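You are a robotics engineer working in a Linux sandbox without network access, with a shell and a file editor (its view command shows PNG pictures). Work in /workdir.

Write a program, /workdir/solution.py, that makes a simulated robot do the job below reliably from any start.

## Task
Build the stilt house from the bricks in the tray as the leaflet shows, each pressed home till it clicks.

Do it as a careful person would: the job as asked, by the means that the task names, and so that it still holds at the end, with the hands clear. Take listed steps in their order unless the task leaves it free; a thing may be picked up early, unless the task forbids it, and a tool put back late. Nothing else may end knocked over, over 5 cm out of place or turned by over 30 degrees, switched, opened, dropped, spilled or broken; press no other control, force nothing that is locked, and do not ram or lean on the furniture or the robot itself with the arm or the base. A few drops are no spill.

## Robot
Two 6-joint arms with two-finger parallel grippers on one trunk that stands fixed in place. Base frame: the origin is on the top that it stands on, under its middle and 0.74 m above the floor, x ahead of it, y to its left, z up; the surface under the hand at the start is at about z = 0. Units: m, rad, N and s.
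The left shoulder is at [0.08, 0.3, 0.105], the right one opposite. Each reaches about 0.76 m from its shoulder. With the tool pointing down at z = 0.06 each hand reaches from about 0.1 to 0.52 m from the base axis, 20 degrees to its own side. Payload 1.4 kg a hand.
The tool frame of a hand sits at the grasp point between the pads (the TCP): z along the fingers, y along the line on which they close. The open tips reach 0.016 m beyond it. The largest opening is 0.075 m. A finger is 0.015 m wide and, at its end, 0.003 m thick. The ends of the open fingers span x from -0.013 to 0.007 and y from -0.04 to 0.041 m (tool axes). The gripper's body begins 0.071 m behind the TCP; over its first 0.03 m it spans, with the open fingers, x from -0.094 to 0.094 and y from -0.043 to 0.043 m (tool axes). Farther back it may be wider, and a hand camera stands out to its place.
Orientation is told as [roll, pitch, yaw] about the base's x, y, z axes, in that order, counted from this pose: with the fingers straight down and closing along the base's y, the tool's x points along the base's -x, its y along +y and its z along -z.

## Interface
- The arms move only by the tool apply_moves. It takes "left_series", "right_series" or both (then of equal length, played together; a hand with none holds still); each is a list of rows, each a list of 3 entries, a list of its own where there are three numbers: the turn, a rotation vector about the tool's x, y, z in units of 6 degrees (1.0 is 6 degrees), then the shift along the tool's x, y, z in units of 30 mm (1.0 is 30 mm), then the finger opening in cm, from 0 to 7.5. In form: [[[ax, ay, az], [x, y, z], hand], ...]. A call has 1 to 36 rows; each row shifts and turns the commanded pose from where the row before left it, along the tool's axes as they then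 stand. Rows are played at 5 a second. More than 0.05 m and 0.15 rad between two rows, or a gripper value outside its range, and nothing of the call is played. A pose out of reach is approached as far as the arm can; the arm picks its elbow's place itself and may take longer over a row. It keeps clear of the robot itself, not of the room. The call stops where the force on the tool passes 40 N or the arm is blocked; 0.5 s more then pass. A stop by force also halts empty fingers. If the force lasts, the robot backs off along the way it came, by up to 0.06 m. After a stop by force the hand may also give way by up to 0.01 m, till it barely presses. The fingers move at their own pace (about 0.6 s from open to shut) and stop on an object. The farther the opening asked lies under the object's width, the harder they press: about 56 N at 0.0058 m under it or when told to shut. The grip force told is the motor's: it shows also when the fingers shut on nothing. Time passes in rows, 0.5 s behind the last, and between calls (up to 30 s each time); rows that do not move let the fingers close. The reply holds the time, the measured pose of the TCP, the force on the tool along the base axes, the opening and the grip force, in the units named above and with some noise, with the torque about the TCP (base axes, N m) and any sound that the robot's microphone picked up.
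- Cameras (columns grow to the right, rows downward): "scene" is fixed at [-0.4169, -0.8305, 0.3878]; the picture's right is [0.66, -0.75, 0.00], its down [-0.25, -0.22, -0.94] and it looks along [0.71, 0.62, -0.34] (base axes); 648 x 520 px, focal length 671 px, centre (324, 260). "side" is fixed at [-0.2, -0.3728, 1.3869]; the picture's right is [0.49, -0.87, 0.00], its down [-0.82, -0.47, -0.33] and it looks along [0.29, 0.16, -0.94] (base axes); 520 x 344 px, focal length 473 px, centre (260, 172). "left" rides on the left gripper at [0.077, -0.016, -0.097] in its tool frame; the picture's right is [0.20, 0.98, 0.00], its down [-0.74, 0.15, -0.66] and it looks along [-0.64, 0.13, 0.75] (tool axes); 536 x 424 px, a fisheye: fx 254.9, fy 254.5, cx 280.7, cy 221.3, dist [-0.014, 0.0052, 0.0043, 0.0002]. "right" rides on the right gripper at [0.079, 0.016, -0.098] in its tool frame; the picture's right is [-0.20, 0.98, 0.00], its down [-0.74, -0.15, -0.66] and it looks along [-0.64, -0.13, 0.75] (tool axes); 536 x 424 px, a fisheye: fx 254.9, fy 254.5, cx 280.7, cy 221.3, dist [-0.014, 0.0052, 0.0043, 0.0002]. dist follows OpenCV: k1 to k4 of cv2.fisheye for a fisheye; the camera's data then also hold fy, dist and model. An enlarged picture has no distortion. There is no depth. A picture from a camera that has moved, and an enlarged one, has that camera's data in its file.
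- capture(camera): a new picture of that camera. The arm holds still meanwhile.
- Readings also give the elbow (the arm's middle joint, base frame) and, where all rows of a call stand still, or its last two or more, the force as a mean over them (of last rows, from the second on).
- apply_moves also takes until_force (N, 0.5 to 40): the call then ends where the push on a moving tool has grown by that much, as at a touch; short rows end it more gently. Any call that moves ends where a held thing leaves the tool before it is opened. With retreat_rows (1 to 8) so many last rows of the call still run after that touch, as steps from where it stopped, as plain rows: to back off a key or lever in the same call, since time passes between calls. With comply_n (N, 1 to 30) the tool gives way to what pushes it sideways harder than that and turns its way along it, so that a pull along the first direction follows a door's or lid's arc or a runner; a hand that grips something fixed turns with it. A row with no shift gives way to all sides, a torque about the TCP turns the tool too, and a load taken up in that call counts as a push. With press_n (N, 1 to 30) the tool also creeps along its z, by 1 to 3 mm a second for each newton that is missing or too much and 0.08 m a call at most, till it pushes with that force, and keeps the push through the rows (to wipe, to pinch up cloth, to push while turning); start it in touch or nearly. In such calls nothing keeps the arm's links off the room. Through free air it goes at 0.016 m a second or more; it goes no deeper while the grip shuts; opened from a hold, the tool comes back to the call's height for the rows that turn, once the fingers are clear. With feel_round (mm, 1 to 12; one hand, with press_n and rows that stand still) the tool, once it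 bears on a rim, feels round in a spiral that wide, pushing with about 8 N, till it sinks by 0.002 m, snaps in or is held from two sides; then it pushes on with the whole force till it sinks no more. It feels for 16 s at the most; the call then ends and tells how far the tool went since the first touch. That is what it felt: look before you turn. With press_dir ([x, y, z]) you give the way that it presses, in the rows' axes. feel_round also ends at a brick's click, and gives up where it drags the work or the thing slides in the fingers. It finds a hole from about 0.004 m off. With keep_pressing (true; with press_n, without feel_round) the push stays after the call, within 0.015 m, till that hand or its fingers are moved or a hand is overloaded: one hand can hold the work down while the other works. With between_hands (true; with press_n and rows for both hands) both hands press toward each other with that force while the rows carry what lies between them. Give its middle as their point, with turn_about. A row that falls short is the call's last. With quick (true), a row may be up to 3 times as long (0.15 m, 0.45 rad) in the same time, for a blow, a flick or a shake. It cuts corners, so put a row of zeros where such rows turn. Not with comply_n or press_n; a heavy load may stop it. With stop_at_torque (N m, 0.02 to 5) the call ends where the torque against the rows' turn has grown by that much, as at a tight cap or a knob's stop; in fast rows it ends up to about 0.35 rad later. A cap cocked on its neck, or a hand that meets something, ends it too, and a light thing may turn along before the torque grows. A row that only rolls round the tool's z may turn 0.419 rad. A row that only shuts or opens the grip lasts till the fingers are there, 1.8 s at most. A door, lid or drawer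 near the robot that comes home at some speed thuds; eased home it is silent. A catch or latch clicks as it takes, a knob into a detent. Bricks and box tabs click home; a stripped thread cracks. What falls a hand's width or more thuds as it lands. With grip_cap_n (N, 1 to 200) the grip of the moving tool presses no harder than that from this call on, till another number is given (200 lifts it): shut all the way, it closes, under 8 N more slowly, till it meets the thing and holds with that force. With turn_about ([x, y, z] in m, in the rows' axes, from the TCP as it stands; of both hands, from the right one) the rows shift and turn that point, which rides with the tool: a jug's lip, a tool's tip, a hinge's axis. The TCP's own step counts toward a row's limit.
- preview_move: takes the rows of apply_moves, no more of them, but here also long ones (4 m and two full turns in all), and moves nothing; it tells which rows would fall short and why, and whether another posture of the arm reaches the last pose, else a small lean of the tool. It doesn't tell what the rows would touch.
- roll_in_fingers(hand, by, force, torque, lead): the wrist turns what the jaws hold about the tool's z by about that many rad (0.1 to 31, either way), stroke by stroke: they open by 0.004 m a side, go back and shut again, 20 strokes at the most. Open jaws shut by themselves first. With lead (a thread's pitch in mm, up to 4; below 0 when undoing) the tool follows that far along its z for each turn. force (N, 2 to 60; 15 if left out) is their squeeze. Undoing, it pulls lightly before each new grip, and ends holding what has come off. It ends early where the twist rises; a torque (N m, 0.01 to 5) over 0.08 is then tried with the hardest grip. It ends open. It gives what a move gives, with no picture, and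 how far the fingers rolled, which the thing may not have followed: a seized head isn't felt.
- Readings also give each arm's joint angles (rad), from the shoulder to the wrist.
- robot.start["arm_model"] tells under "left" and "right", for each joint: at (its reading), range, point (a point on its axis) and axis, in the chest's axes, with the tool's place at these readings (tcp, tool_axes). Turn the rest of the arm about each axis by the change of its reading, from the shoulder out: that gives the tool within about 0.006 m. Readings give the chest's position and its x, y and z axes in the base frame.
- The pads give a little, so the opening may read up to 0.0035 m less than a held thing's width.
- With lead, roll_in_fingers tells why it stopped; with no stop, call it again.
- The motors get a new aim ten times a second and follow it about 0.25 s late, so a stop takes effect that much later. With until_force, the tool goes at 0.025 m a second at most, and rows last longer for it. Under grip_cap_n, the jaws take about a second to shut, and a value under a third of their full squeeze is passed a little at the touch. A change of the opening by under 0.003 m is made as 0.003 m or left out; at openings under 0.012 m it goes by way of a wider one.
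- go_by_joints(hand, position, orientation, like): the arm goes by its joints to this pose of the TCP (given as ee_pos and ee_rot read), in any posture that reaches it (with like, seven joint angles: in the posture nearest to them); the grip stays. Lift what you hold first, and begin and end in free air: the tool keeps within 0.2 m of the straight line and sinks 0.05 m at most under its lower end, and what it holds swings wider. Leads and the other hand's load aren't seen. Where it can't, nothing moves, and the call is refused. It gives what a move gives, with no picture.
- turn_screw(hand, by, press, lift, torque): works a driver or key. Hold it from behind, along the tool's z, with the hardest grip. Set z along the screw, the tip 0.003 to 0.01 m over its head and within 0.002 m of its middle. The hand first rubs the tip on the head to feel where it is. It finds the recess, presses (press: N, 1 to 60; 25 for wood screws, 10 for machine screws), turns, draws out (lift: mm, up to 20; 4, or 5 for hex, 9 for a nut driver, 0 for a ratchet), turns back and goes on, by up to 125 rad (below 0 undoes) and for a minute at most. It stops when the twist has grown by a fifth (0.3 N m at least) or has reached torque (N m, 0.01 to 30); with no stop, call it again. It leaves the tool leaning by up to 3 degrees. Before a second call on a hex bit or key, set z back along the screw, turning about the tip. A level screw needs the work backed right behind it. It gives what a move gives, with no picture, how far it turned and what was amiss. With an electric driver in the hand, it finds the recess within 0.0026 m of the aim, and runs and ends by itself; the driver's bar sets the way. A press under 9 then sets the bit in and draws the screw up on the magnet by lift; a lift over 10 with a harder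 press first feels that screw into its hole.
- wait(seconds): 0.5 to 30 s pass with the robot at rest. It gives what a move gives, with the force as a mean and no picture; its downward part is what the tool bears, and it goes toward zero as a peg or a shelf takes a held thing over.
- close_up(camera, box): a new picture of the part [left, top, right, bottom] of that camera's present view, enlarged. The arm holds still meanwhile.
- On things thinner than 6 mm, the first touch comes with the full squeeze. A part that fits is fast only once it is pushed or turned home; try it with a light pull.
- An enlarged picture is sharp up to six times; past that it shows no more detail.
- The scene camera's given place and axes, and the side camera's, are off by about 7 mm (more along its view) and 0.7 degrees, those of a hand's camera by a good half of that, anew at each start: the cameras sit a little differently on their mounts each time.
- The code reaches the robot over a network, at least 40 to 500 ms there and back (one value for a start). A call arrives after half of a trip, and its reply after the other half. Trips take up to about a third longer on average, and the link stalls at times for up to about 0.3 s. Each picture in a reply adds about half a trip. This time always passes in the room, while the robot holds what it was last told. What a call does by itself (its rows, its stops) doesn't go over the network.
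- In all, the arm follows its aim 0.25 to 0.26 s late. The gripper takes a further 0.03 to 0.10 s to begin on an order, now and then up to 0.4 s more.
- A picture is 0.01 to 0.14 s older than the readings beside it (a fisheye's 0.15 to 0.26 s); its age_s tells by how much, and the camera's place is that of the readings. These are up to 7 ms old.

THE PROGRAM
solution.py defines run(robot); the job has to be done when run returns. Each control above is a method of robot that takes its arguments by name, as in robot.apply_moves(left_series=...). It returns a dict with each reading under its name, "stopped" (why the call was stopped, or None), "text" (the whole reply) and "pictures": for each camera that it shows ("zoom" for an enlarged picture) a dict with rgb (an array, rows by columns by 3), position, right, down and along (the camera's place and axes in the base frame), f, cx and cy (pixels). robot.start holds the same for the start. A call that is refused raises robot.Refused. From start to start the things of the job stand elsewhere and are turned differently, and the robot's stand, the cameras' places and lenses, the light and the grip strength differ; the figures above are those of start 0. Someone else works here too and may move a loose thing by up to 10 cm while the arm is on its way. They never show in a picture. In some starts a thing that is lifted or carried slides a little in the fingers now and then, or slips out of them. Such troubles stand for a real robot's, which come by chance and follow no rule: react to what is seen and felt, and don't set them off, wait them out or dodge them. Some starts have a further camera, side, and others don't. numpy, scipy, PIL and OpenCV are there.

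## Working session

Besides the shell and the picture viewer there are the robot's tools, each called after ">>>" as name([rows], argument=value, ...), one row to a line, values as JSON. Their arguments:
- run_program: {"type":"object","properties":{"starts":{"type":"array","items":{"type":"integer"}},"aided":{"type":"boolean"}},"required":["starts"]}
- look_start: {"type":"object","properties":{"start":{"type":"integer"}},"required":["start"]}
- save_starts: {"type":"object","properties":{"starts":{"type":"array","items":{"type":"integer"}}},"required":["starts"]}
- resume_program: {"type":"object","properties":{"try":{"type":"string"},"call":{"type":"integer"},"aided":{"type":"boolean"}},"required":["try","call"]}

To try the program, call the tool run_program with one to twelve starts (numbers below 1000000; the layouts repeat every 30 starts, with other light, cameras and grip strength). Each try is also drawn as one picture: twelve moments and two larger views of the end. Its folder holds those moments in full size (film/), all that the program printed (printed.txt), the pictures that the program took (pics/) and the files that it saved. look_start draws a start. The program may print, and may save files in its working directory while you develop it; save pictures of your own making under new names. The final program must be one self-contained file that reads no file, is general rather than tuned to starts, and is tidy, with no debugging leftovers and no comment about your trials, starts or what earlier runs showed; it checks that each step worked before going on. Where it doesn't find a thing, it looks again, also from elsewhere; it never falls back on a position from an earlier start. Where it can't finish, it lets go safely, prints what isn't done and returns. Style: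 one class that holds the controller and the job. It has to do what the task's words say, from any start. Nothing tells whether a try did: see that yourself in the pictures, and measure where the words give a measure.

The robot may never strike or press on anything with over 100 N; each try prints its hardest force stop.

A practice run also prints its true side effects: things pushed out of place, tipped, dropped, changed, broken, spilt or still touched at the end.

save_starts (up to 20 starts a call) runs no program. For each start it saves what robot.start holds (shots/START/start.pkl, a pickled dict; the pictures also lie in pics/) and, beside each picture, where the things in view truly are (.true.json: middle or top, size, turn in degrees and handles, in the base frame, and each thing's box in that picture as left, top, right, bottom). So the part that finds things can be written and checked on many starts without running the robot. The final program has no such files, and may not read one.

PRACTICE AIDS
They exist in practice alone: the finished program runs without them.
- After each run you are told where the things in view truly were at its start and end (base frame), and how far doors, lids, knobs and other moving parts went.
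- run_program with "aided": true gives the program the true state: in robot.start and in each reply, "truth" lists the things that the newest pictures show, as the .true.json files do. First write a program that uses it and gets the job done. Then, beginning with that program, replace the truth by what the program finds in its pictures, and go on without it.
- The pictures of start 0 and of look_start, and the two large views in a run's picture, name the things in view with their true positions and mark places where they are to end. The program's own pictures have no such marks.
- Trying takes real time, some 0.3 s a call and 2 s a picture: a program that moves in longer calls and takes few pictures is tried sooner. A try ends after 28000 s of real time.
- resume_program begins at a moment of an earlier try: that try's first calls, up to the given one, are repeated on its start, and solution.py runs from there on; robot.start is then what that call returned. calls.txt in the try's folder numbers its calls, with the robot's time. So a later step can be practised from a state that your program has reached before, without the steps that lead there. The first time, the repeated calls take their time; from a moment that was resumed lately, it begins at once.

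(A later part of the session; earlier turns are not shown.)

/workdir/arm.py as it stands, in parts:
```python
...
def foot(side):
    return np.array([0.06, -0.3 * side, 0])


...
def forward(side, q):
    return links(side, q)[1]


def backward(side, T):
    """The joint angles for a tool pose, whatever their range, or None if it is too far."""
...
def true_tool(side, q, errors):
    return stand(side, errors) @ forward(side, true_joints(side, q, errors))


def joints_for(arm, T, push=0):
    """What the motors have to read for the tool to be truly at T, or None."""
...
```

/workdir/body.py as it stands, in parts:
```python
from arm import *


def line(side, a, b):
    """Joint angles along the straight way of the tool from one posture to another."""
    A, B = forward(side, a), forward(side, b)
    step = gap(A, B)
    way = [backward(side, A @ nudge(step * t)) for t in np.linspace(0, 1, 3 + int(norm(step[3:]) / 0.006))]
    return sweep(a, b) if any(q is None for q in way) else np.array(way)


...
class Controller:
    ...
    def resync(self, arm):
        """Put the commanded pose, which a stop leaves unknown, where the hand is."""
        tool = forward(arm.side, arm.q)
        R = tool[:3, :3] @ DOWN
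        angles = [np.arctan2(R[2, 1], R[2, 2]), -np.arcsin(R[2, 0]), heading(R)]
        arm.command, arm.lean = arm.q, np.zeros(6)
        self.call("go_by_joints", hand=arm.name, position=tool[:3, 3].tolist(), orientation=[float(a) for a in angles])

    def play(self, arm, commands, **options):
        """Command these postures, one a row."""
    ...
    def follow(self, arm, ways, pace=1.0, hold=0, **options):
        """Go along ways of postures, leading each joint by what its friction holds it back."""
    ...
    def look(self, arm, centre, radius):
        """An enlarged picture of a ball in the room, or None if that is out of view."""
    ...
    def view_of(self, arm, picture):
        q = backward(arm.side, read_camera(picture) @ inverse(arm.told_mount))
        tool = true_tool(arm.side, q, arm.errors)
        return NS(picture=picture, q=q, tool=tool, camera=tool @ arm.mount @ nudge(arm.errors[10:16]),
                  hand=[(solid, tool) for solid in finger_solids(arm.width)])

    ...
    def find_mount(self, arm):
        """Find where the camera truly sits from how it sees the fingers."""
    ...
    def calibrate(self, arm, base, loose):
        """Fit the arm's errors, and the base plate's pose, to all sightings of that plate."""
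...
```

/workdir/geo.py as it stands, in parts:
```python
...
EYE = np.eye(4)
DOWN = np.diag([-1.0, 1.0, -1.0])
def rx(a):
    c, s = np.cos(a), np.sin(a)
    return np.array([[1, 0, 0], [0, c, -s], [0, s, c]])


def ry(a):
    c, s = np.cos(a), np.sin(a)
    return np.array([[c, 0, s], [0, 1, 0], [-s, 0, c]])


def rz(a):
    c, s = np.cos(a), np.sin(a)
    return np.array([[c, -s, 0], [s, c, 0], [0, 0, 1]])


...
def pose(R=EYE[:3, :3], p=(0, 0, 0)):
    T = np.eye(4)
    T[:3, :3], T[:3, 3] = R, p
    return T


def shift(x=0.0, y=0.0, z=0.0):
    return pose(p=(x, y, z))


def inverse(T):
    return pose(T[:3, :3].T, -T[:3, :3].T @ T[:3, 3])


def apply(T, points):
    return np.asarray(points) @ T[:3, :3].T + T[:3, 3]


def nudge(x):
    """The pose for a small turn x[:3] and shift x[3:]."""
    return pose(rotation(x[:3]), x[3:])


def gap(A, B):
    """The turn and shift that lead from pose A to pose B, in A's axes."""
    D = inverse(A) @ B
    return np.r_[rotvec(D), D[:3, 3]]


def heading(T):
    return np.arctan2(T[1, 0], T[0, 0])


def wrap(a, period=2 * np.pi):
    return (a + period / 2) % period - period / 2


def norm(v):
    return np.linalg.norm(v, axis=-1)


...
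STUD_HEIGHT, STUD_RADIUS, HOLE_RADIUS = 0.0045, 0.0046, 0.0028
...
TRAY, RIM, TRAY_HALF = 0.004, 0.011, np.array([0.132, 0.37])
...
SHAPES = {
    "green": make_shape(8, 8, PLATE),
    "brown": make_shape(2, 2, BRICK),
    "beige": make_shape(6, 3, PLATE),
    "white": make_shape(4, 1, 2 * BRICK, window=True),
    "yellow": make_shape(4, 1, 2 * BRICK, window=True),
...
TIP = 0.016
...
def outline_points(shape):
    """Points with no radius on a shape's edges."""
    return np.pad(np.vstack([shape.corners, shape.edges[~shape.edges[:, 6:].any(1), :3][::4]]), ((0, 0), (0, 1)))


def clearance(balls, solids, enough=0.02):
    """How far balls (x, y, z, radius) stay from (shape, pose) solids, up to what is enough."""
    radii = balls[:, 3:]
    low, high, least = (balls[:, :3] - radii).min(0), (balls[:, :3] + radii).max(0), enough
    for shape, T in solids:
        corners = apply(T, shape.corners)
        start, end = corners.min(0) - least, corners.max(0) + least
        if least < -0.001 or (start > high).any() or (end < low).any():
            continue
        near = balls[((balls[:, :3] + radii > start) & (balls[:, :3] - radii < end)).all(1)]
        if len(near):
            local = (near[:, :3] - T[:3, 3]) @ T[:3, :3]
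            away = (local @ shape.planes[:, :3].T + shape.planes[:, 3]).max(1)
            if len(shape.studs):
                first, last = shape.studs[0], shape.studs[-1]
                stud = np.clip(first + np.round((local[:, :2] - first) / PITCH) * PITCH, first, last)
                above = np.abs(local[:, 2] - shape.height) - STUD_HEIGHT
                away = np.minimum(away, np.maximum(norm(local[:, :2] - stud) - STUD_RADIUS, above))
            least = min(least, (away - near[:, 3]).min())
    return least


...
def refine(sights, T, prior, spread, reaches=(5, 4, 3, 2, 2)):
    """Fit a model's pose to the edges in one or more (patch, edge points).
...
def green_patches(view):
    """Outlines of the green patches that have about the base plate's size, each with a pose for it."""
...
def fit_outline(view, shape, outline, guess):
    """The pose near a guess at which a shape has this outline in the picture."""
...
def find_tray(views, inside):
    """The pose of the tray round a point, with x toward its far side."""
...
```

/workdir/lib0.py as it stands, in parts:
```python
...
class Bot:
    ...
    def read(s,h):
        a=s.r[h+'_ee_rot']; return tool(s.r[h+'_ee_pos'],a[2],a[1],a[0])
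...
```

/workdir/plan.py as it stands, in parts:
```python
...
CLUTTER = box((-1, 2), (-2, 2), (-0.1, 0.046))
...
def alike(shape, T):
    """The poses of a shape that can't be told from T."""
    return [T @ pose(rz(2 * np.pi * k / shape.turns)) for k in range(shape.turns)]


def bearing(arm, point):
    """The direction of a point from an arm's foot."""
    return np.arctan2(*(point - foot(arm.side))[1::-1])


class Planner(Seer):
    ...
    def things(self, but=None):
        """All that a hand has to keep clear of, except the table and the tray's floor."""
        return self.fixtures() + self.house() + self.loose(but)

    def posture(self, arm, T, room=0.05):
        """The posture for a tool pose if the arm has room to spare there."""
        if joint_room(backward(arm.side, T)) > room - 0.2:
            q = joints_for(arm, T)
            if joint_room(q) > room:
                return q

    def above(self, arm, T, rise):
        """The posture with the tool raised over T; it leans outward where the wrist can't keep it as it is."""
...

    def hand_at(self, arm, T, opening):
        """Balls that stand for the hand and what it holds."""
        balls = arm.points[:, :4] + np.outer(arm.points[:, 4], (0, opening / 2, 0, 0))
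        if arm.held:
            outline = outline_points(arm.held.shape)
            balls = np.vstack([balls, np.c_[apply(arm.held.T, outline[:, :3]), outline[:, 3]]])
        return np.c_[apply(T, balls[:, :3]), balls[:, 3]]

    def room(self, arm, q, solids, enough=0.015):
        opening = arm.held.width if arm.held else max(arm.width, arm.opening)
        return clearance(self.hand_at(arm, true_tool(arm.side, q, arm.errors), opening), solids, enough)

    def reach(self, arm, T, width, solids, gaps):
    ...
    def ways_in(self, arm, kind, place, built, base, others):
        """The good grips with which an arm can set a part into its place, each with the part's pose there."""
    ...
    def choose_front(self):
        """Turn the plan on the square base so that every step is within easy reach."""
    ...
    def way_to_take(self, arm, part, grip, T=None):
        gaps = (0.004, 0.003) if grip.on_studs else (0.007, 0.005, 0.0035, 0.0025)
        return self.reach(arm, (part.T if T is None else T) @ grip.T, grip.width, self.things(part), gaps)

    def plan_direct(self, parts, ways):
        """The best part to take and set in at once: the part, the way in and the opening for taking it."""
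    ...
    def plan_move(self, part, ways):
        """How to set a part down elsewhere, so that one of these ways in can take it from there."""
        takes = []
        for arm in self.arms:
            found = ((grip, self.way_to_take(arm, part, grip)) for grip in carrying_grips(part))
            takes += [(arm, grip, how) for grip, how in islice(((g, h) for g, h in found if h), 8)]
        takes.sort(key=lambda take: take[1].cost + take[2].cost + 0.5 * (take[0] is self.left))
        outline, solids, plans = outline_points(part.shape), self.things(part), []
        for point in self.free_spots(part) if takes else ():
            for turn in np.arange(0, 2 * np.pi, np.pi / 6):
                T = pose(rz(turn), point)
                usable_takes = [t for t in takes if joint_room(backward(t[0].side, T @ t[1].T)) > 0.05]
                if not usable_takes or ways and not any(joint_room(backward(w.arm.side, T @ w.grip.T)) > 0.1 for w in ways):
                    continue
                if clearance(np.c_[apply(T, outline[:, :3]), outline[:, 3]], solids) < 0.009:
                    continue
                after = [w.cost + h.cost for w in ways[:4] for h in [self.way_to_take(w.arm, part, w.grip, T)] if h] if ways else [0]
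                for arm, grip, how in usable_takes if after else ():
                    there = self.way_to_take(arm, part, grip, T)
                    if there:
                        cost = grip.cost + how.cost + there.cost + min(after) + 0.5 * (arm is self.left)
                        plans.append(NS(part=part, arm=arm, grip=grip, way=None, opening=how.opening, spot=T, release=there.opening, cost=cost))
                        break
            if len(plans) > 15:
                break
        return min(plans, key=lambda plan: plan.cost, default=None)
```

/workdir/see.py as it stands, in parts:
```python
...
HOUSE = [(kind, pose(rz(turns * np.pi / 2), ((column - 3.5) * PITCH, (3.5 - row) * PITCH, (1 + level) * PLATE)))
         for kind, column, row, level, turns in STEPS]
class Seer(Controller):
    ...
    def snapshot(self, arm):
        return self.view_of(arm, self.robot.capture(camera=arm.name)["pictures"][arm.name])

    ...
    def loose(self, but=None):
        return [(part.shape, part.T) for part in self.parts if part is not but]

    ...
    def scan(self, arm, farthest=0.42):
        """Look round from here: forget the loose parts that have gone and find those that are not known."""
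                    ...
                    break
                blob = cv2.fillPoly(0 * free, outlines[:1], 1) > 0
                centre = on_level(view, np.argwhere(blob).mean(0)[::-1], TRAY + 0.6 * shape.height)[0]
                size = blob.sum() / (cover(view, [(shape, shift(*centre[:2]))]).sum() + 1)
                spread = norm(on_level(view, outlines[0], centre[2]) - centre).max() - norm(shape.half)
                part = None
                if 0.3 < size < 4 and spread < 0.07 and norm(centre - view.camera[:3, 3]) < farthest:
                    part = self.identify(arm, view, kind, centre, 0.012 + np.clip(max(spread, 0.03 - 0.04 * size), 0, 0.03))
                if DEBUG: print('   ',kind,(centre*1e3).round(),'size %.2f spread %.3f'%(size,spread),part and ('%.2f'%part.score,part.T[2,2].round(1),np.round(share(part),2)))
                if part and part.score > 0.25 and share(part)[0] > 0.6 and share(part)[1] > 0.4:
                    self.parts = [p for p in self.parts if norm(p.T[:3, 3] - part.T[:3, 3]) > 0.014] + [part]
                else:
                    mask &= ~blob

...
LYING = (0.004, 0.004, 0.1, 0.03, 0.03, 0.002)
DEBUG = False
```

```bash
cd /workdir && python3 - <<'EOF'
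s=open('plan.py').read()
s=s.replace('''    def hand_at(self, arm, T, opening):
        """Balls that stand for the hand and what it holds."""
        balls = arm.points[:, :4] + np.outer(arm.points[:, 4], (0, opening / 2, 0, 0))
        if arm.held:
            outline = outline_points(arm.held.shape)
            balls = np.vstack([balls, np.c_[apply(arm.held.T, outline[:, :3]), outline[:, 3]]])
        return np.c_[apply(T, balls[:, :3]), balls[:, 3]]

    def room(self, arm, q, solids, enough=0.015):
        opening = arm.held.width if arm.held else max(arm.width, arm.opening)
        return clearance(self.hand_at(arm, true_tool(arm.side, q, arm.errors), opening), solids, enough)
''','''    def hand_at(self, arm, T, opening):
        """Balls that stand for the hand."""
        return moved_balls(T, arm.points[:, :4] + np.outer(arm.points[:, 4], (0, opening / 2, 0, 0)))

    def room(self, arm, q, solids, enough=0.015):
        """How far the hand and what it holds are from solids at a posture."""
        tool, held = true_tool(arm.side, q, arm.errors), arm.held
        balls = self.hand_at(arm, tool, held.width if held else max(arm.width, arm.opening))
        if held:
            balls = np.vstack([balls, moved_balls(tool @ held.T, outline_points(held.shape))])
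        return clearance(balls, solids, enough)
''')
s=s.replace("clearance(np.c_[apply(T, outline[:, :3]), outline[:, 3]], solids)","clearance(moved_balls(T, outline), solids)")
open('plan.py','w').write(s)
s=open('geo.py').read()
s=s.replace('''def clearance(''','''def moved_balls(T, balls):
    return np.c_[apply(T, balls[:, :3]), balls[:, 3]]


def clearance(''')
s=s.replace('''def wrap(''','''def levelled(T):
    return pose(rz(heading(T)), T[:3, 3])


def wrap(''')
open('geo.py','w').write(s)
s=open('body.py').read()
s=s.replace("from arm import *\n","from arm import *\nfrom devlog import log, overlay\n")
open('body.py','w').write(s)
s=open('see.py').read()
s=s.replace("                if DEBUG: print('   ',","                log('      blob',").replace("DEBUG = False\n","")
open('see.py','w').write(s)
EOF
cat > devlog.py <<'EOF'
"""development-only logging; build.py drops every line that begins with log( or overlay("""
import time
H = dict(file=None, robot=None, draw=None)
def log(*a):
    if H['file']:
        r = H['robot']
        print('%4d %4.0f %3.0f' % (r.n, r.clock, time.process_time()), *a, file=H['file'], flush=True)
def overlay(name, *fits):
    if H['draw']: H['draw']('%04d_%s' % (H['robot'].n, name), *fits)
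EOF
cat > job.py <<'EOF'
from plan import *

# Poses for looking round: bearing from the arm's foot (toward the middle), distance, height and outward lean.
SURVEY = [(-55, 0.2, 0.15, 0), (0, 0.2, 0.15, 0), (55, 0.2, 0.15, 0), (42, 0.3, 0.18, 15), (0, 0.3, 0.18, 15), (-45, 0.3, 0.18, 15)]
# Views of the base plate for learning an arm's errors: distance, roll, outward lean and sideward lean.
LESSONS = [(0.23, 0, 0, 0), (0.22, 70, 0, 0), (0.25, 20, 25, 15), (0.22, -70, 0, 0), (0.2, -15, -8, -12)]
# A turn of three joints that leaves the fingertips nearly where they are.
SWING = np.array([0.022, 0, 0, 0, 0.04, 0.045])
DROP = 0.022
ON_HOUSE = (0.004, 0.004, 0.03, 0.01, 0.01, 0.003)


class Builder(Planner):
    # ------------------------------------------------------------ getting about

    def polar(self, arm, degrees, distance, height, lean):
        turn = rz(arm.side * np.radians(degrees))
        return joints_for(arm, pose(turn @ ry(-np.radians(lean)) @ DOWN, foot(arm.side) + turn @ (distance, 0, height)))

    def travel(self, arm, goal):
        """Go to a posture through free air, over or round what stands in the way."""
        solids, ends = self.things() + [(CLUTTER, EYE)], (arm.q, goal)
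        need = min(0.009, *(self.room(arm, q, solids) for q in ends)) - 0.0015
        near = self.polar(arm, 0, 0.19, 0.17, 5)
        for rise, draw_in in ((0, 0), (0.025, 0), (0.05, 0), (0.08, 0), (0, 1), (0.04, 1), (0.12, 0), (0.08, 1)):
            a, b = ([self.above(arm, true_tool(arm.side, q, arm.errors), rise)] * bool(rise)
                    + [np.r_[q[0], near[1:5], q[5]]] * draw_in for q in ends)
            stops = [arm.q] + a + b[::-1] + [goal]
            ways = list(map(sweep, stops, stops[1:]))
            if all(self.room(arm, q, solids) > need for way in ways for q in way):
                return self.follow(arm, ways, hold=1)
        raise RuntimeError("there is no free way")

    def column(self, arm, T, aside=(0, 0, 0)):
        """Postures from T up to where the hand can travel; they give way to one side as they rise."""
        solids, way = self.things() + [(CLUTTER, EYE)], []
        for rise in np.arange(0, 0.17, 0.005):
            way.append(self.above(arm, shift(*np.multiply(aside, min(2.5, rise / DROP))) @ T, rise))
            if rise > DROP and self.room(arm, way[-1], solids) > 0.009:
                break
        return np.array(way)

    def rise(self, arm, aside=(0, 0, 0)):
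        self.follow(arm, [self.column(arm, self.tool(arm), aside)], pace=0.5, hold=1)

    def park(self, arm):
        goal = self.polar(arm, *SURVEY[0])
        if np.abs(goal - arm.q).max() > 0.2:
            self.travel(arm, goal)

    def use(self, arm):
        """Get the other arm out of this one's way."""
        self.park(self.left if arm is self.right else self.right)

    def viewpoint(self, arm, point, distance, roll=0, lean=0, sideward=0):
        """A posture from which the camera sees a point clear of the fingers, as near to the asked one as can be."""
        solids = self.things() + [(CLUTTER, EYE)]
        for away in distance + np.arange(0, 0.25, 0.04):
            for more in sorted(range(-24, 46, 6), key=abs):
                R = rz(bearing(arm, point)) @ ry(-np.radians(lean + more)) @ rx(np.radians(sideward)) @ rz(np.radians(roll)) @ DOWN
                q = self.posture(arm, pose(R, point - R @ (away * np.array([-0.24, 0, 0.97]) + arm.mount[:3, 3])))
                if q is not None and self.room(arm, q, solids, 0.03) > 0.02:
                    return q
        raise RuntimeError("a place can't be seen")

    def way_down(self, arm, T):
        """How to come down to T with nothing brushed and every joint kept running: a sideward start and a swing."""
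        goal, top, solids = self.above(arm, T, 0), self.above(arm, T, DROP), self.things()
        ways = []
        for turn in heading(self.base) + np.arange(8) * np.pi / 4:
            aside = 0.005 * rz(turn)[:, 0]
            for sign in (1, -1):
                swing = self.above(arm, shift(*aside) @ T, DROP) - top + sign * SWING
                rooms = [self.room(arm, self.stage(goal, top, swing, f), solids, 0.003) for f in (0, 0.3, 0.6, 0.78)]
                merit = np.minimum(np.abs(top + swing - goal) / 0.025, 1).sum() + 1000 * sum(rooms) + 3000 * min(0, *rooms)
                ways.append(NS(aside=aside, swing=swing, merit=merit))
        return max(ways, key=lambda way: way.merit)

    def stage(self, goal, top, swing, done):
        return goal + (top - goal) * (1 - done) + swing * max(0, 1 - 1.15 * done)

    def descend(self, arm, T, down):
        """Come down to T in one even move, in which friction holds each joint back by a known amount."""
        down.goal, top = self.above(arm, T, 0), self.above(arm, T, DROP)
        self.follow(arm, [line(arm.side, arm.q, top + down.swing)], pace=0.6)
        down.joints = (down.goal > top + down.swing).astype(int), range(6)
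        arm.lean = arm.lag[down.joints]
        self.play(arm, [self.stage(down.goal, top, down.swing, done) + arm.lean * (1 if done else 0.7)
                        for done in (0, 0.3, 0.6, 0.82, 0.95, 1, 1)])

    def learn_lag(self, arm, down, gain, touched=False):
        reached = forward(arm.side, arm.q)
        if touched:
            reached[2, 3] = forward(arm.side, down.goal)[2, 3]
        arm.lag[down.joints] = np.clip(arm.lag[down.joints] + gain * (down.goal - backward(arm.side, reached)), -0.04, 0.04)

    # ------------------------------------------------------------ getting ready

    def tour(self, arm):
        self.use(arm)
        arm.opening = 0
        for stop in SURVEY:
            self.travel(arm, self.polar(arm, *stop))
            yield

    def sight_base(self, arm):
        """Find the bare base plate from here: the view and the fit, or None."""
        view = self.snapshot(arm)
        for outline, guess in green_patches(view)[:2]:
            guess = fit_outline(view, SHAPES["green"], outline, guess)
            close = self.look(arm, guess[:3, 3], 0.11) or view
            fit = self.fit(close, self.built[:1], guess, [0.04] * 3 + [0.01, 0.01, 0.0099], 0.005)
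            log('   sight %.2f' % fit.score, (fit.T[:3, 3] * 1e3).round(), gap(guess, fit.T) * 1e3)
            overlay('sight', fit)
            if fit.score > 0.38:
                return close, fit

    def learn_arm(self, arm, point):
        """Learn an arm's errors from views of the base plate, which lies near a point."""
        base, opening = self.base, 0.075
        for lesson in LESSONS if arm is self.right else LESSONS[::2]:
            arm.opening = opening
            self.travel(arm, self.viewpoint(arm, point, *lesson))
            sight = self.sight_base(arm)
            if not sight:
                continue
            view, fit = sight
            if base is None or arm is self.right and norm((fit.T - base)[:2, 3]) > 0.025:
                base, arm.sightings = pose(rz(heading(fit.T)), (*fit.T[:2, 3], TRAY)), []
            T = min(alike(SHAPES["green"], fit.T), key=lambda T: norm(gap(base, T)[:3]))
            arm.sightings.append((view.q, inverse(view.camera) @ T))
            base = self.calibrate(arm, base, 0.05 if arm is self.right else 1e-4)
            point = base[:3, 3]
        log('errors', arm.name, len(arm.sightings), (arm.errors * 1e3).round(1), base[:3, 3] * 1e3)
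        if arm is self.right:
            self.base = base

    def get_ready(self):
        pictures = []
        for arm in self.arms[::-1]:
            self.park(arm)
        for arm in self.arms:
            score = self.find_mount(arm)
            log('mount %.2f' % score, gap(arm.told_mount, arm.mount) * 1e3)
            views = [self.snapshot(arm) for _ in self.tour(arm)]
            pictures += [(arm, view.picture) for view in views]
            if self.base is None:
                seen = [guess[:3, 3] for view in views for _, guess in green_patches(view)[:1]]
                point = min(seen, key=lambda p: sum(min(norm(p - other), 0.05) for other in seen))
            else:
                point = self.base[:3, 3]
            self.learn_arm(arm, point)
            self.park(arm)
        self.tray = find_tray([self.view_of(*picture) for picture in pictures], self.base[:3, 3])
        log('tray', self.tray[:2, 3] * 1e3, np.degrees(heading(self.tray)))
        for arm in self.arms[::-1]:
            for _ in self.tour(arm):
                self.scan(arm)
        log('parts', [(p.kind, *(p.T[:2, 3] * 1e3).round().astype(int).tolist(), round(float(p.score), 2), round(float(p.T[2, 2]))) for p in self.parts])
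        self.choose_front()

    # ------------------------------------------------------------ taking and setting down

    def locate(self, arm, part, reach):
        """Find a loose part exactly from close by."""
        rest = pose(part.T[:3, :3], (0, 0, part.T[2, 3] - apply(part.T, part.shape.corners)[:, 2].min()))
        guess = part.T @ inverse(rest)
        view = self.look(arm, apply(part.T, part.shape.centre), norm(part.shape.half) + reach + 0.018)
        fit = self.fit(view, [(part.shape, rest)], guess, (0.002, 0.002, 0.1, 0.02, 0.02, 0.002), reach,
                       np.radians((-5, 0, 5)), self.house() + self.loose(part)) if view else NS(score=0)
        if fit.score < 0.25:
            log('   lost %.2f' % fit.score)
            self.parts = [other for other in self.parts if other is not part]
            raise RuntimeError(f"the {part.kind} part isn't where it was")
        log('   locate %.2f' % fit.score, gap(guess, fit.T) * 1e3)
        overlay('locate', fit)
        upright = part.T[2, 2] > 0.9
        part.T = levelled(fit.T @ rest) if upright else fit.T @ rest

    def take(self, plan):
        arm, part, grip = plan.arm, plan.part, plan.grip
        self.use(arm)
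        arm.opening = plan.opening
        self.travel(arm, self.column(arm, part.T @ grip.T)[-1])
        self.scan(arm, 0.3)
        if not any(other is part for other in self.parts):
            raise RuntimeError(f"the {part.kind} part has gone")
        self.locate(arm, part, 0.014)
        how = self.way_to_take(arm, part, grip)
        if not how:
            raise RuntimeError(f"the {part.kind} part can't be taken that way")
        arm.opening = how.opening
        self.follow(arm, [line(arm.side, arm.q, self.above(arm, part.T @ grip.T, DROP))], pace=0.6, hold=1)
        self.locate(arm, part, 0.004)
        down = self.way_down(arm, part.T @ grip.T)
        for _ in range(3):
            self.descend(arm, part.T @ grip.T, down)
            self.learn_lag(arm, down, 0.6)
            off = gap(self.tool(arm), part.T @ grip.T)
            log('   at grip', off * 1e3)
            if abs(off[5]) < 0.0012 and abs(off[3]) < 0.002:
                break
        self.grip(arm, 0)
        log('   width %.1f of %.1f' % (arm.width * 1e3, grip.width * 1e3), self.reply[arm.name + '_grasp_force'])
        if abs(arm.width + 0.001 - grip.width) > 0.003:
            self.grip(arm, how.opening)
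            raise RuntimeError(f"the {part.kind} part isn't between the fingers")
        taken = nudge(off * (0, 1, 0, 1, 0, 1)) @ inverse(grip.T)
        arm.held = NS(kind=part.kind, shape=part.shape, T=taken, taken=taken, width=grip.width)
        self.parts = [other for other in self.parts if other is not part]
        self.rise(arm)

    def check_held(self, arm, view):
        """Find how the held part sits in the fingers."""
        held = arm.held
        if abs(arm.width + 0.001 - held.width) > 0.003:
            raise RuntimeError(f"the {held.kind} part has slipped out")
        pieces, prior = [(held.shape, held.taken)], view.tool
        fit = self.fit(view, pieces, prior, (0.004, 0.1, 0.006, 0.01, 0.002, 0.0099), 0.008, others=self.house())
        if fit.score < 0.2:
            raise RuntimeError(f"the {held.kind} part can't be seen in the fingers")
        slid = gap(prior, fit.T)
        if abs(slid[1]) < 0.035:
            fit.T = refine([(fit.patch, fit.edges)], fit.T, prior, (0.001, 0.001, 0.002, 0.01, 0.002, 0.01), (2, 2)).T
        held.T = inverse(view.tool) @ fit.T @ held.taken
        fit.slid = np.r_[slid[:3], gap(prior, fit.T)[3:]]
        return fit

    def set_down(self, plan):
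        arm, held = plan.arm, plan.arm.held
        self.travel(arm, self.column(arm, plan.spot @ inverse(held.T))[-1])
        fit = self.check_held(arm, self.look(arm, apply(self.tool(arm) @ held.T, held.shape.centre), 0.07))
        log('   held %.2f' % fit.score, fit.slid * 1e3)
        T = shift(z=-0.0005) @ plan.spot @ inverse(held.T)
        self.descend(arm, T, self.way_down(arm, T))
        self.grip(arm, plan.release)
        plan.part.T, arm.held = plan.spot, None
        self.parts.append(plan.part)
        self.rise(arm)

    # ------------------------------------------------------------ building

    def measure(self, arm, place, reach):
        """The turn and shift by which the held part is off its place, from one picture of it and the house."""
        held = arm.held
        centre = (apply(self.base @ place, (0, 0, 0)) + apply(self.tool(arm) @ held.T, held.shape.centre)) / 2
        radius = max(0.06, norm(held.shape.half) + 0.025)
        view = self.look(arm, centre, radius + 0.008)
        part = self.check_held(arm, view)
        house = self.fit(view, self.built, levelled(self.base), ON_HOUSE, reach, others=[(held.shape, view.tool @ held.T)],
                         centre=centre, radius=radius)
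        overlay('measure', part, house)
        if house.score < 0.25:
            raise RuntimeError("the house isn't where it was")
        moved, self.base = gap(self.base, house.T), house.T
        off = gap(self.base @ place, view.tool @ held.T)
        log('   measure %.2f %.2f' % (part.score, house.score), 'off', off * 1e3, 'tool', (inverse(held.T)[:3, :3].T @ off[3:]) * 1e3, 'slid', part.slid * 1e3, 'house', moved[2:] * 1e3)
        return off

    def press(self, arm, force):
        """Press straight down; tells whether something clicked."""
        down = -(inverse(self.tool(arm)) @ self.base)[:3, 2]
        self.play(arm, [arm.command] * 12, press_n=force, press_dir=down.tolist())
        log('   press', force, self.reply.get('heard'), self.reply.get(arm.name + '_mean force'), self.reply['stopped'])
        return "click" in (self.reply.get("heard") or "")

    def press_with_tips(self, arm, kind, way):
        shape, R = SHAPES[kind], way.grip.T[:3, :3]
        rows = len(np.unique((shape.studs @ R[:2, 1]).round(3)))
        top = (0.003, 0, 0.0175) if kind == "red" else (*shape.studs.mean(0), shape.height + STUD_HEIGHT)
        T = self.base @ way.place @ pose(R, top - TIP * R[:, 2]) @ shift(z=-0.003)
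        self.grip(arm, 0 if rows % 2 else 0.013)
        self.descend(arm, T, self.way_down(arm, T))
        clicked = self.press(arm, 30)
        self.rise(arm)
        return clicked

    def set_in(self, way):
        arm, held = way.arm, way.arm.held

        def tool_at(height):
            return self.base @ way.place @ shift(z=height) @ inverse(held.T)

        down = self.way_down(arm, tool_at(0.0023))
        self.travel(arm, self.column(arm, tool_at(0.0023), down.aside)[-1])
        self.measure(arm, way.place, 0.012)
        self.descend(arm, tool_at(0.008), down)
        self.learn_lag(arm, down, 0.8)
        self.measure(arm, way.place, 0.004)
        clicked, span = False, norm(held.shape.studs).max()
        for _ in range(10):
            self.descend(arm, tool_at(0.0023), down)
            off = self.measure(arm, way.place, 0.004)
            self.learn_lag(arm, down, 0.5, off[5] < 0.005)
            if off[5] < 0.003 or norm(off[3:5]) + abs(off[2]) * span < 0.0008:
                clicked = self.press(arm, 30 if len(held.shape.studs) > 4 or held.kind == "red" else 20)
                off = self.measure(arm, way.place, 0.004)
                if clicked or off[5] < 0.0025:
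                    break
        else:
            raise RuntimeError(f"the {held.kind} part doesn't go in")
        self.resync(arm)
        self.play(arm, [joints_for(arm, tool_at(0 if clicked else off[5]))] * 2)
        self.measure(arm, way.place, 0.004)
        self.grip(arm, way.opening)
        arm.held = None
        self.built.append((held.shape, way.place))
        self.rise(arm)
        for _ in range(2):
            clicked = clicked or self.press_with_tips(arm, held.kind, way)
        log('SET', held.kind, clicked)
        return clicked

    def plan_step(self, kind, place):
        ways = self.ways_in(self.right, kind, place, self.built, self.base, self.loose())
        parts = [part for part in self.parts if part.kind == kind]
        plans = [self.plan_direct(parts, ways)]
        if not plans[0]:
            plans = [self.plan_move(part, ways) for part in parts if part.T[2, 2] > 0.9]
        return min(filter(None, plans), key=lambda plan: plan.cost, default=None)

    def recover(self):
        for arm in self.arms:
            if arm.held and abs(arm.width + 0.001 - arm.held.width) > 0.003:
                arm.held = None
            if self.room(arm, arm.q, [(CLUTTER, EYE)] + self.house()) < 0.006:
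                self.rise(arm)
            if arm.held:
                raise SystemExit

    def add(self, kind, place):
        count = len(self.built)
        for _ in range(6):
            try:
                plan = self.plan_step(kind, place)
                log('PLAN', kind, plan and (plan.arm.name, 'direct' if plan.way else plan.spot[:2, 3] * 1e3, plan.part.T[:2, 3] * 1e3, round(plan.cost, 1), 'lean %.0f' % np.degrees(np.arccos(-plan.grip.T[2, 2]))))
                if not plan:
                    for arm in self.arms[::-1]:
                        for _ in self.tour(arm):
                            self.scan(arm)
                    continue
                self.take(plan)
                if plan.way:
                    return self.set_in(plan.way)
                self.set_down(plan)
            except (RuntimeError, self.robot.Refused) as trouble:
                log('TROUBLE', trouble, self.reply['stopped'])
                self.recover()
        return False

    def build(self):
        self.get_ready()
        for kind, place in HOUSE:
            count = len(self.built)
            self.add(kind, place)
            if len(self.built) == count:
                break
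        for arm in self.arms:
            self.park(arm)
EOF
cat > devrun.py <<'EOF'
import sys; sys.path.insert(0,'/workdir')
import os; os.environ['OMP_NUM_THREADS']=os.environ['OPENBLAS_NUM_THREADS']='1'
from job import *; import dev, devlog, traceback
cv2.setNumThreads(1)
def run(robot):
    r=dev.Rec(robot); devlog.H.update(file=dev.LOG,robot=r,draw=dev.overlay)
    try: Builder(r).build()
    except BaseException: log(traceback.format_exc())
    log('END')
EOF
cp devrun.py solution.py; python3 -c "import job"; df -h /workdir | tail -1; du -sh runs
```

```text
/dev/vda        252G  2.5G   79G   3% /
790M	runs
```

>>> run_program(starts=[0,5])

```text
start 0: the program ran to its end; ended at 567 s after 477 calls; force stops 0; side effects: none; picture: runs/014_start0/film.png
truly, at the start (base frame, m): green base plate middle [0.324, -0.205, 0.009], turned 77.0 degrees; brown two-by-two brick middle [0.226, -0.62, 0.012], turned 90.0 degrees; brown two-by-two brick middle [0.189, -0.429, 0.016], turned -92.0 degrees; brown two-by-two brick middle [0.252, -0.016, 0.016], turned 84.0 degrees; brown two-by-two brick middle [0.252, -0.554, 0.016], turned -5.0 degrees; beige three-by-six building plate middle [0.317, -0.492, 0.009], turned 92.0 degrees; beige three-by-six building plate middle [0.353, 0.087, 0.009], turned 78.0 degrees; white one-by-four window frame middle [0.203, 0.049, 0.025], turned 159.0 degrees; white one-by-four window frame middle [0.205, -0.365, 0.025], turned -104.0 degrees; yellow one-by-four window frame middle [0.259, 0.198, 0.021], turned -50.0 degrees; yellow one-by-four window frame middle [0.387, -0.014, 0.025], turned 72.0 degrees; red three-by-four sloped brick middle [0.318, -0.387, 0.016], turned -177.0 degrees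; red three-by-four sloped brick middle [0.318, -0.038, 0.016], turned 3.0 degrees; black two-by-four building plate middle [0.081, -0.537, 0.005], turned -162.0 degrees; grey two-by-two sloped brick middle [0.377, -0.525, 0.016], turned 14.0 degrees; blue two-by-two brick middle [0.233, 0.12, 0.016], turned 104.0 degrees
truly, at the end (base frame, m): green base plate middle [0.322, -0.206, 0.009], turned 78.0 degrees; brown two-by-two brick middle [0.299, -0.234, 0.022], turned 168.0 degrees; brown two-by-two brick middle [0.313, -0.171, 0.022], turned -102.0 degrees; brown two-by-two brick middle [0.362, -0.247, 0.022], turned 78.0 degrees; brown two-by-two brick middle [0.376, -0.185, 0.022], turned 168.0 degrees; beige three-by-six building plate middle [0.343, -0.186, 0.035], turned 168.0 degrees; beige three-by-six building plate middle [0.353, 0.087, 0.009], turned 78.0 degrees; white one-by-four window frame middle [0.203, 0.049, 0.025], turned 159.0 degrees; white one-by-four window frame middle [0.205, -0.365, 0.025], turned -104.0 degrees; yellow one-by-four window frame middle [0.259, 0.198, 0.021], turned -50.0 degrees; yellow one-by-four window frame middle [0.387, -0.014, 0.025], turned 72.0 degrees; red three-by-four sloped brick middle [0.318, -0.387, 0.016], turned -177.0 degrees; red three-by-four sloped brick middle [0.318, -0.038, 0.016], turned 3.0 degrees; black two-by-four building plate middle [0.081, -0.537, 0.005], turned -162.0 degrees; grey two-by-two sloped brick middle [0.377, -0.525, 0.016], turned 14.0 degrees; blue two-by-two brick middle [0.233, 0.12, 0.016], turned 103.0 degrees

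start 5: the program ran to its end; ended at 294 s after 225 calls; force stops 0; side effects: house is still touched; picture: runs/014_start5/film.png
truly, at the start (base frame, m): green base plate middle [0.367, -0.234, 0.009], turned -107.0 degrees; brown two-by-two brick middle [0.279, -0.609, 0.016], turned -46.0 degrees; brown two-by-two brick middle [0.239, -0.479, 0.016], turned -92.0 degrees; brown two-by-two brick middle [0.292, -0.068, 0.016], turned 84.0 degrees; brown two-by-two brick middle [0.3, -0.422, 0.016], turned 92.0 degrees; beige three-by-six building plate middle [0.367, -0.542, 0.009], turned 92.0 degrees; beige three-by-six building plate middle [0.37, 0.021, 0.009], turned -89.0 degrees; white one-by-four window frame middle [0.02, -0.1, 0.021], turned 31.0 degrees; white one-by-four window frame middle [0.295, -0.496, 0.025], turned -89.0 degrees; yellow one-by-four window frame middle [0.38, 0.143, 0.021], turned -4.0 degrees; yellow one-by-four window frame middle [0.286, 0.055, 0.025], turned -172.0 degrees; red three-by-four sloped brick middle [0.368, -0.437, 0.016], turned -177.0 degrees; red three-by-four sloped brick middle [0.368, -0.088, 0.016], turned 3.0 degrees; black two-by-four building plate middle [0.129, -0.561, 0.005], turned -113.0 degrees; grey two-by-two sloped brick middle [0.239, -0.418, 0.016], turned 91.0 degrees; blue two-by-two brick middle [0.431, -0.085, 0.016], turned 31.0 degrees
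truly, at the end (base frame, m): green base plate middle [0.363, -0.236, 0.009], turned -114.0 degrees; brown two-by-two brick middle [0.42, -0.226, 0.022], turned -24.0 degrees; brown two-by-two brick middle [0.362, -0.2, 0.022], turned -24.0 degrees; brown two-by-two brick middle [0.394, -0.285, 0.022], turned -24.0 degrees; brown two-by-two brick middle [0.331, -0.266, 0.07], turned 73.0 degrees; beige three-by-six building plate middle [0.367, -0.542, 0.009], turned 92.0 degrees; beige three-by-six building plate middle [0.37, 0.021, 0.009], turned -89.0 degrees; white one-by-four window frame middle [0.02, -0.1, 0.021], turned 31.0 degrees; white one-by-four window frame middle [0.295, -0.496, 0.025], turned -89.0 degrees; yellow one-by-four window frame middle [0.38, 0.143, 0.021], turned -4.0 degrees; yellow one-by-four window frame middle [0.286, 0.055, 0.025], turned -172.0 degrees; red three-by-four sloped brick middle [0.368, -0.437, 0.016], turned -177.0 degrees; red three-by-four sloped brick middle [0.368, -0.088, 0.016], turned 3.0 degrees; black two-by-four building plate middle [0.129, -0.561, 0.005], turned -113.0 degrees; grey two-by-two sloped brick middle [0.239, -0.418, 0.016], turned 91.0 degrees; blue two-by-two brick middle [0.431, -0.085, 0.016], turned 31.0 degrees
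```

```bash
cd /workdir; cut -c1-260 runs/014_start0/log.txt | grep -v blob | head -120
```

```text
  10   11   1 mount 0.77 [ 5.82  4.38  1.28 -2.17 -3.46  2.21]
  25   29   1    sight 0.68 [ 324. -201.    1.] [ -1.45 -12.96   9.27   0.34   1.66   7.39]
  28   32   1    sight 0.23 [ 320. -206.   -3.] [ 60.93 -27.35   9.38  -2.41  -2.22   0.29]
  31   36   1    sight 0.62 [ 315. -208.    3.] [ -2.95 -13.52   1.82  -4.08   2.48   4.69]
  34   40   2    sight 0.69 [ 312. -201.    4.] [-16.72  10.56   2.31   1.34   1.36   4.98]
  37   43   2    sight 0.69 [ 310. -203.    4.] [-34.82 -15.06  16.23   2.09   2.97   5.67]
  37   43   2 errors right 4 [  0.2  -0.4  -1.5  35.1  -5.1  39.    0.6   2.3  24.9  19.4  -3.4  -2.3  -1.5   0.    0.3   0.2  -4.4 -12.4   0.   -0.    0.    0. ] [ 311.67 -201.99    4.  ]
  44   51   2 mount 0.82 [  4.43  -0.81   4.46  -2.72  -2.33 -10.87]
  59   71   2    sight 0.67 [ 310. -203.    1.] [-35.75  36.12   4.24   2.86   2.07   4.41]
  62   74   3    sight 0.16 [ 313. -217.  -19.] [11.64 -7.78 -3.65 -3.97  1.5  -2.94]
  65   77   3    sight 0.31 [ 313. -200.    2.] [-36.14  11.76   0.8    3.97   0.51   0.89]
  65   77   3 errors left 1 [ 11.8  -2.5  -0.8  -9.6  17.  -99.4   0.9   2.   21.9  20.   -0.2  -0.2   0.7  -0.   -0.   -0.    0.6 -15.1  -0.   -4.9   1.4  -0.1] [ 311.67 -201.99    4.  ]
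  66   82   4 tray [ 279.93 -220.43] 0.7999999999999998
 113  121  10 parts [('blue', 227, 124, 0.66, 1), ('yellow', 253, 203, 0.57, 1), ('beige', 347, 91, 0.57, 1), ('brown', 245, -16, 0.6, 1), ('white', 195, 51, 0.44, 1), ('red', 313, -36, 0.59, 1), ('red', 310, -386, 0.54, 1), ('brown', 179, -428, 0.58, 1), ('bl
 113  121  11 PLAN brown ('right', 'direct', array([ 215.78, -620.75]), np.float64(2.3), 'lean 0')
 116  126  12 TROUBLE the brown part has gone None
 116  126  12 PLAN brown ('right', 'direct', array([ 241.57, -553.98]), np.float64(2.3), 'lean 0')
 120  128  12    locate 0.57 [-0.1  -0.03 -2.81  0.15  0.66  3.4 ]
 122  130  12    locate 0.55 [-0.11 -0.06  2.2  -0.6  -0.51 -0.4 ]
 124  133  12    at grip [-2.38  4.55  0.63 -1.41  1.77  1.48]
 126  136  12    at grip [ 1.38  0.43 -4.41 -0.56  1.14  0.2 ]
 127  137  12    width 30.6 of 31.6 56.5
 130  145  12    measure 0.42 0.59 off [-6.57  9.73  2.49  3.22 -9.53 48.06] tool [  3.2    9.52 -48.06] slid [-0.45 -0.14  0.94 -1.26 -0.58 -0.38] house [ 2.51 -0.3   1.    0.65]
 133  149  12    measure 0.44 0.57 off [-0.92  0.35  1.98 -0.74 -0.44  9.52] tool [-0.74  0.44 -9.52] slid [-0.3  -0.54  0.6  -1.1  -0.51 -0.63] house [-1.92  0.21  0.09 -1.02]
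 136  152  12    measure 0.43 0.58 off [ 1.1  -2.76 -3.34  0.13 -0.37  3.55] tool [ 0.13  0.37 -3.55] slid [-0.25  2.03  0.32 -1.12 -0.51 -0.62] house [ 0.47 -0.04 -0.08 -0.03]
 137  155  13    press 20 None [0.53, 1.1, 16.41] None
 138  155  13    measure 0.41 0.57 off [18.65 -8.5   0.84  0.13 -0.24  3.54] tool [ 0.13  0.24 -3.54] slid [-0.27 -1.81  0.48 -1.15 -0.56 -0.58] house [-3.84  0.32  0.24 -1.82]
 142  159  13    measure 0.42 0.58 off [-5.22 -1.22 -3.57  0.05 -0.62  3.7 ] tool [ 0.05  0.62 -3.7 ] slid [-0.38 -0.35  0.77 -1.17 -0.53 -0.55] house [ 2.75 -0.62 -0.24  1.76]
 143  163  13    press 20 None [0.18, 1.14, 16.66] None
 144  163  13    measure 0.42 0.58 off [13.11 -8.27  1.1   0.06 -0.55  3.47] tool [ 0.06  0.55 -3.47] slid [-0.25  1.99  0.54 -1.17 -0.53 -0.59] house [-4.18  0.64  0.63 -1.89]
 148  167  13    measure 0.41 0.57 off [-5.15  1.17 -5.85  1.66 -0.06  3.59] tool [ 1.66  0.06 -3.59] slid [-0.31 -0.91  0.48 -1.17 -0.54 -0.59] house [ 5.32 -0.5  -0.45  1.74]
 151  170  13    measure 0.43 0.58 off [-1.68  1.62 -1.65 -0.75  0.18  2.93] tool [-0.75 -0.18 -2.93] slid [-0.28 -2.16  0.51 -1.17 -0.57 -0.59] house [-0.05  0.1  -0.41  0.2 ]
 152  173  13    press 20 click [0.83, 1.18, 15.49] None
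 153  173  13    measure 0.38 0.57 off [13.53 -7.93  0.33 -0.88  0.27 -0.78] tool [-0.88 -0.27  0.78] slid [-0.21 -3.6   0.81 -1.26 -0.6  -0.49] house [-4.41  0.74  0.63 -1.88]
 156  175  13    measure 0.38 0.58 off [13.27 -7.06  0.42 -0.87  0.24 -0.73] tool [-0.87 -0.24  0.73] slid [-0.16 -2.94  0.52 -1.25 -0.56 -0.52] house [-0.71  0.55 -0.11  2.3 ]
 158  178  13 SET brown True
 158  178  13 PLAN brown ('right', 'direct', array([ 215.84, -619.97]), np.float64(2.1), 'lean 0')
 160  186  14 TROUBLE the brown part has gone None
 160  186  14 PLAN brown ('right', 'direct', array([244.95, -16.2 ]), np.float64(2.2), 'lean 0')
 163  193  14    locate 0.64 [ 0.15 -0.07 -3.9  -5.74  3.76  0.42]
 165  195  14    locate 0.62 [ 0.1  -0.21  1.06  0.17 -0.29  0.01]
 167  198  14    at grip [-3.45  0.79  2.13  2.11  0.4  -0.67]
 169  202  14    at grip [ 0.43  2.58  4.23  1.29 -0.57  0.27]
 170  203  14    width 30.6 of 31.6 55.7
 173  207  14    measure 0.59 0.66 off [ -9.76  -7.05  -8.43  -6.08 -10.28  46.98] tool [  5.96 -10.28 -46.99] slid [-0.56 -5.08 -0.1   0.33 -0.49 -0.64] house [ 9.97  0.41 -0.63  0.67]
 176  210  15    measure 0.62 0.62 off [ 4.88 -1.87 -2.29  1.18 -0.69  9.23] tool [-1.2  -0.69 -9.23] slid [ 0.05 -3.44  0.39  0.57 -0.46 -0.98] house [-0.01 -1.33 -1.26 -1.21]
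 179  214  15    measure 0.63 0.62 off [-0.79  6.28 -4.17 -1.73 -0.1   4.26] tool [ 1.72 -0.1  -4.27] slid [ 0.02 -2.75  0.01  0.57 -0.43 -0.97] house [1.6  0.03 0.42 0.58]
 182  217  15    measure 0.62 0.62 off [-0.93  2.16  4.14 -0.26  0.88  4.23] tool [ 0.25  0.88 -4.23] slid [ 0.12 -2.29 -0.47  0.62 -0.42 -1.  ] house [-0.3   0.02 -0.06 -0.04]
 185  221  15    measure 0.62 0.62 off [-0.26  0.33 -2.73  0.38 -0.09  3.12] tool [-0.38 -0.09 -3.12] slid [ 0.22 -3.64 -0.39  0.5  -0.46 -0.88] house [ 0.51 -0.21 -0.34  0.01]
 186  224  15    press 20 click [2.48, -0.4, 16.36] None
 187  224  15    measure 0.60 0.62 off [ 1.93 -5.96 -2.72  0.24 -0.06 -0.  ] tool [-0.24 -0.06  0.  ] slid [ 0.13  0.22 -0.37  0.65 -0.45 -1.04] house [-0.01  0.18  0.36 -1.45]
 190  226  15    measure 0.61 0.62 off [ 3.13 -6.22 -2.3   0.55 -0.08 -0.35] tool [-0.55 -0.08  0.35] slid [  0.18 -10.73  -0.1    0.34  -0.47  -0.68] house [-0.63  0.04 -0.37  2.1 ]
 192  229  15 SET brown True
 192  229  15 PLAN brown ('right', 'direct', array([ 179.28, -428.22]), np.float64(2.9), 'lean 0')
 196  232  16    locate 0.63 [-0.18 -0.36 -0.79 -1.5  -1.7   0.15]
 198  234  16    locate 0.55 [-0.19 -0.16 -0.12  0.59  0.3  -0.34]
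 200  237  16    at grip [ 4.69  0.56  3.22  0.15 -0.79 -2.23]
 202  240  16    at grip [ 2.54 -1.47 -1.73 -0.04 -0.49 -1.03]
 203  241  16    width 30.9 of 31.6 56.0
 206  246  16    measure 0.55 0.62 off [ -3.95 -13.     6.12   0.8   11.3   50.6 ] tool [ 11.38   0.8  -50.58] slid [  0.97 -18.43  -1.64   1.07  -0.32  -1.32] house [-5.06 -0.73 -0.83 -0.99]
 209  249  16    measure 0.57 0.56 off [-6.44  0.4   0.99  1.46  0.92  8.66] tool [ 0.93  1.46 -8.65] slid [  1.46 -20.22  -2.48   1.28  -0.27  -1.52] house [-0.61  1.39  1.18  0.15]
 212  253  16    measure 0.55 0.56 off [ 2.81 -1.1   0.23 -0.59  0.83  4.84] tool [ 0.83 -0.59 -4.84] slid [ 1.25 -9.05 -2.52  1.44 -0.25 -1.7 ] house [ 0.52 -0.05 -0.24 -0.07]
 215  256  16    measure 0.55 0.56 off [ 0.38  0.56  5.28 -0.69  0.96  4.95] tool [ 0.97 -0.69 -4.95] slid [ 1.04 -7.45 -2.36  1.51 -0.22 -1.78] house [-0.13 -0.08  0.02 -0.14]
 218  260  16    measure 0.56 0.55 off [-2.66  0.26  0.36  0.42  0.25  3.73] tool [ 0.26  0.42 -3.73] slid [  1.34 -12.22  -2.81   1.28  -0.27  -1.51] house [-0.73  0.09  0.37  0.19]
 219  263  16    press 20 click [1.31, -0.41, 16.37] None
 220  263  17    measure 0.57 0.55 off [  2.18 -16.35  -0.71   0.46   0.49   0.58] tool [ 0.49  0.46 -0.58] slid [  1.07 -11.61  -2.11   1.52  -0.21  -1.81] house [ 4.1  -0.89 -0.55 -1.7 ]
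 223  265  17    measure 0.57 0.55 off [  1.95 -15.76  -0.95   0.39   0.17   0.2 ] tool [ 0.17  0.39 -0.19] slid [  1.32 -27.45  -2.32   1.22  -0.29  -1.51] house [ 1.07  0.12 -0.44  2.08]
 225  268  17 SET brown True
 225  268  17 PLAN brown ('right', 'direct', array([ 215.52, -623.98]), np.float64(2.1), 'lean 0')
 228  272  17    locate 0.57 [-0.08  0.06 -2.   -2.15  3.65  1.04]
 230  274  17    locate 0.52 [-0.08 -0.08 -4.    0.6  -0.72  0.07]
 232  277  17    at grip [ 1.7   2.59 -1.66  0.86  0.01  1.99]
 234  281  17    at grip [ 1.68  3.59 -1.66  0.84 -0.48  0.59]
 235  282  17    width 30.6 of 31.6 56.0
 238  287  17    measure 0.60 0.61 off [ -1.02  -9.62 -12.9    3.72  12.59  49.52] tool [ 12.42   3.72 -49.57] slid [ -0.04 -23.68  -0.22   0.4   -0.42  -0.97] house [ 7.58  1.08  0.04 -0.17]
 241  291  18    measure 0.59 0.54 off [-0.49  1.02  0.92  1.97  1.57  7.25] tool [ 1.54  1.97 -7.26] slid [  0.46 -21.87  -1.42   0.9   -0.35  -1.42] house [-3.8   1.44  0.59 -0.03]
 244  294  18    measure 0.60 0.54 off [ 5.07  7.1   4.54 -0.82  2.16  4.32] tool [ 2.14 -0.82 -4.33] slid [  0.39 -15.25  -1.41   0.63  -0.41  -1.13] house [ 0.37 -0.16  0.33  0.17]
 247  298  18    measure 0.60 0.53 off [ 3.31  0.05 -0.5  -0.03  0.18  3.39] tool [ 0.17 -0.03 -3.39] slid [  0.5  -18.87  -1.48   0.53  -0.45  -1.05] house [-0.42  0.11  0.05 -0.1 ]
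 248  301  18    press 20 click [0.83, 0.13, 16.86] None
 249  301  18    measure 0.59 0.53 off [ 1.54 -5.01 -0.45  0.05  0.32  0.28] tool [ 0.32  0.05 -0.28] slid [  0.52 -22.29  -1.18   0.73  -0.38  -1.28] house [ 0.79 -0.41  0.   -1.41]
 252  303  18    measure 0.63 0.54 off [ 1.3  -4.89 -0.56 -0.01  0.12  0.05] tool [ 0.12 -0.01 -0.05] slid [  0.66 -31.45  -1.29   0.51  -0.43  -1.07] house [ 0.4  -0.1  -0.12  1.88]
 254  306  18 SET brown True
 254  306  18 PLAN beige ('right', 'direct', array([ 307.4 , -490.66]), np.float64(1.7), 'lean 0')
 257  309  18    locate 0.60 [-0.8  -0.03 -8.76 -2.88 -0.57  0.1 ]
 259  312  19    locate 0.58 [-1.83 -0.64  0.83  0.82 -0.26  0.02]
 261  315  19    at grip [ 5.12  0.52  0.38  1.09 -0.54  1.13]
 262  316  19    width 46.6 of 47.6 56.1
 265  321  19    measure 0.53 0.58 off [-6.53 -7.23 -0.13  4.59 -5.35 28.43] tool [  4.58   5.36 -28.43] slid [ 0.37 -5.06  0.04 -0.11 -0.41 -1.28] house [ 4.83 -0.84 -1.45  0.47]
 268  325  19    measure 0.53 0.55 off [ 1.79  2.96  9.3   0.62 -1.45  8.69] tool [ 0.61  1.45 -8.69] slid [ 0.52 -6.2  -0.11 -0.05 -0.4  -1.32] house [-5.99  1.02  1.   -1.19]
 271  328  19    measure 0.54 0.56 off [-4.23 -0.57 -1.55  0.35 -0.03  4.19] tool [ 0.35  0.03 -4.19] slid [ 0.18 -5.84 -0.01 -0.1  -0.4  -1.28] house [-0.46 -0.18 -0.44 -0.17]
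 272  332  19    press 30 None [0.53, -1.22, 20.74] None
 273  332  20    measure 0.54 0.54 off [-34.56   3.69  -2.31  -0.13  -0.12   0.13] tool [-0.13  0.12 -0.13] slid [ 0.02  6.37  0.05 -0.43 -0.51 -1.  ] house [ 4.72  0.22 -2.05 -3.69]
 276  334  20    measure 0.54 0.54 off [-32.94   9.55  -1.72  -0.19  -0.13   0.08] tool [-0.19  0.13 -0.08] slid [ 0.01  9.57  0.19 -0.48 -0.49 -0.88] house [-0.27 -0.81  1.08  4.55]
 282  344  20    press 30 None [1.33, -0.97, 20.24] None
 288  354  20    press 30 None [1.27, -1.14, 20.15] None
 290  356  20 SET beige False
 290  356  20 PLAN beige None
 322  392  23 PLAN beige None
 354  427  26 PLAN beige None
 384  461  28 PLAN beige None
 414  496  31 PLAN beige None
 445  530  34 PLAN beige None
 477  567  36 END
```

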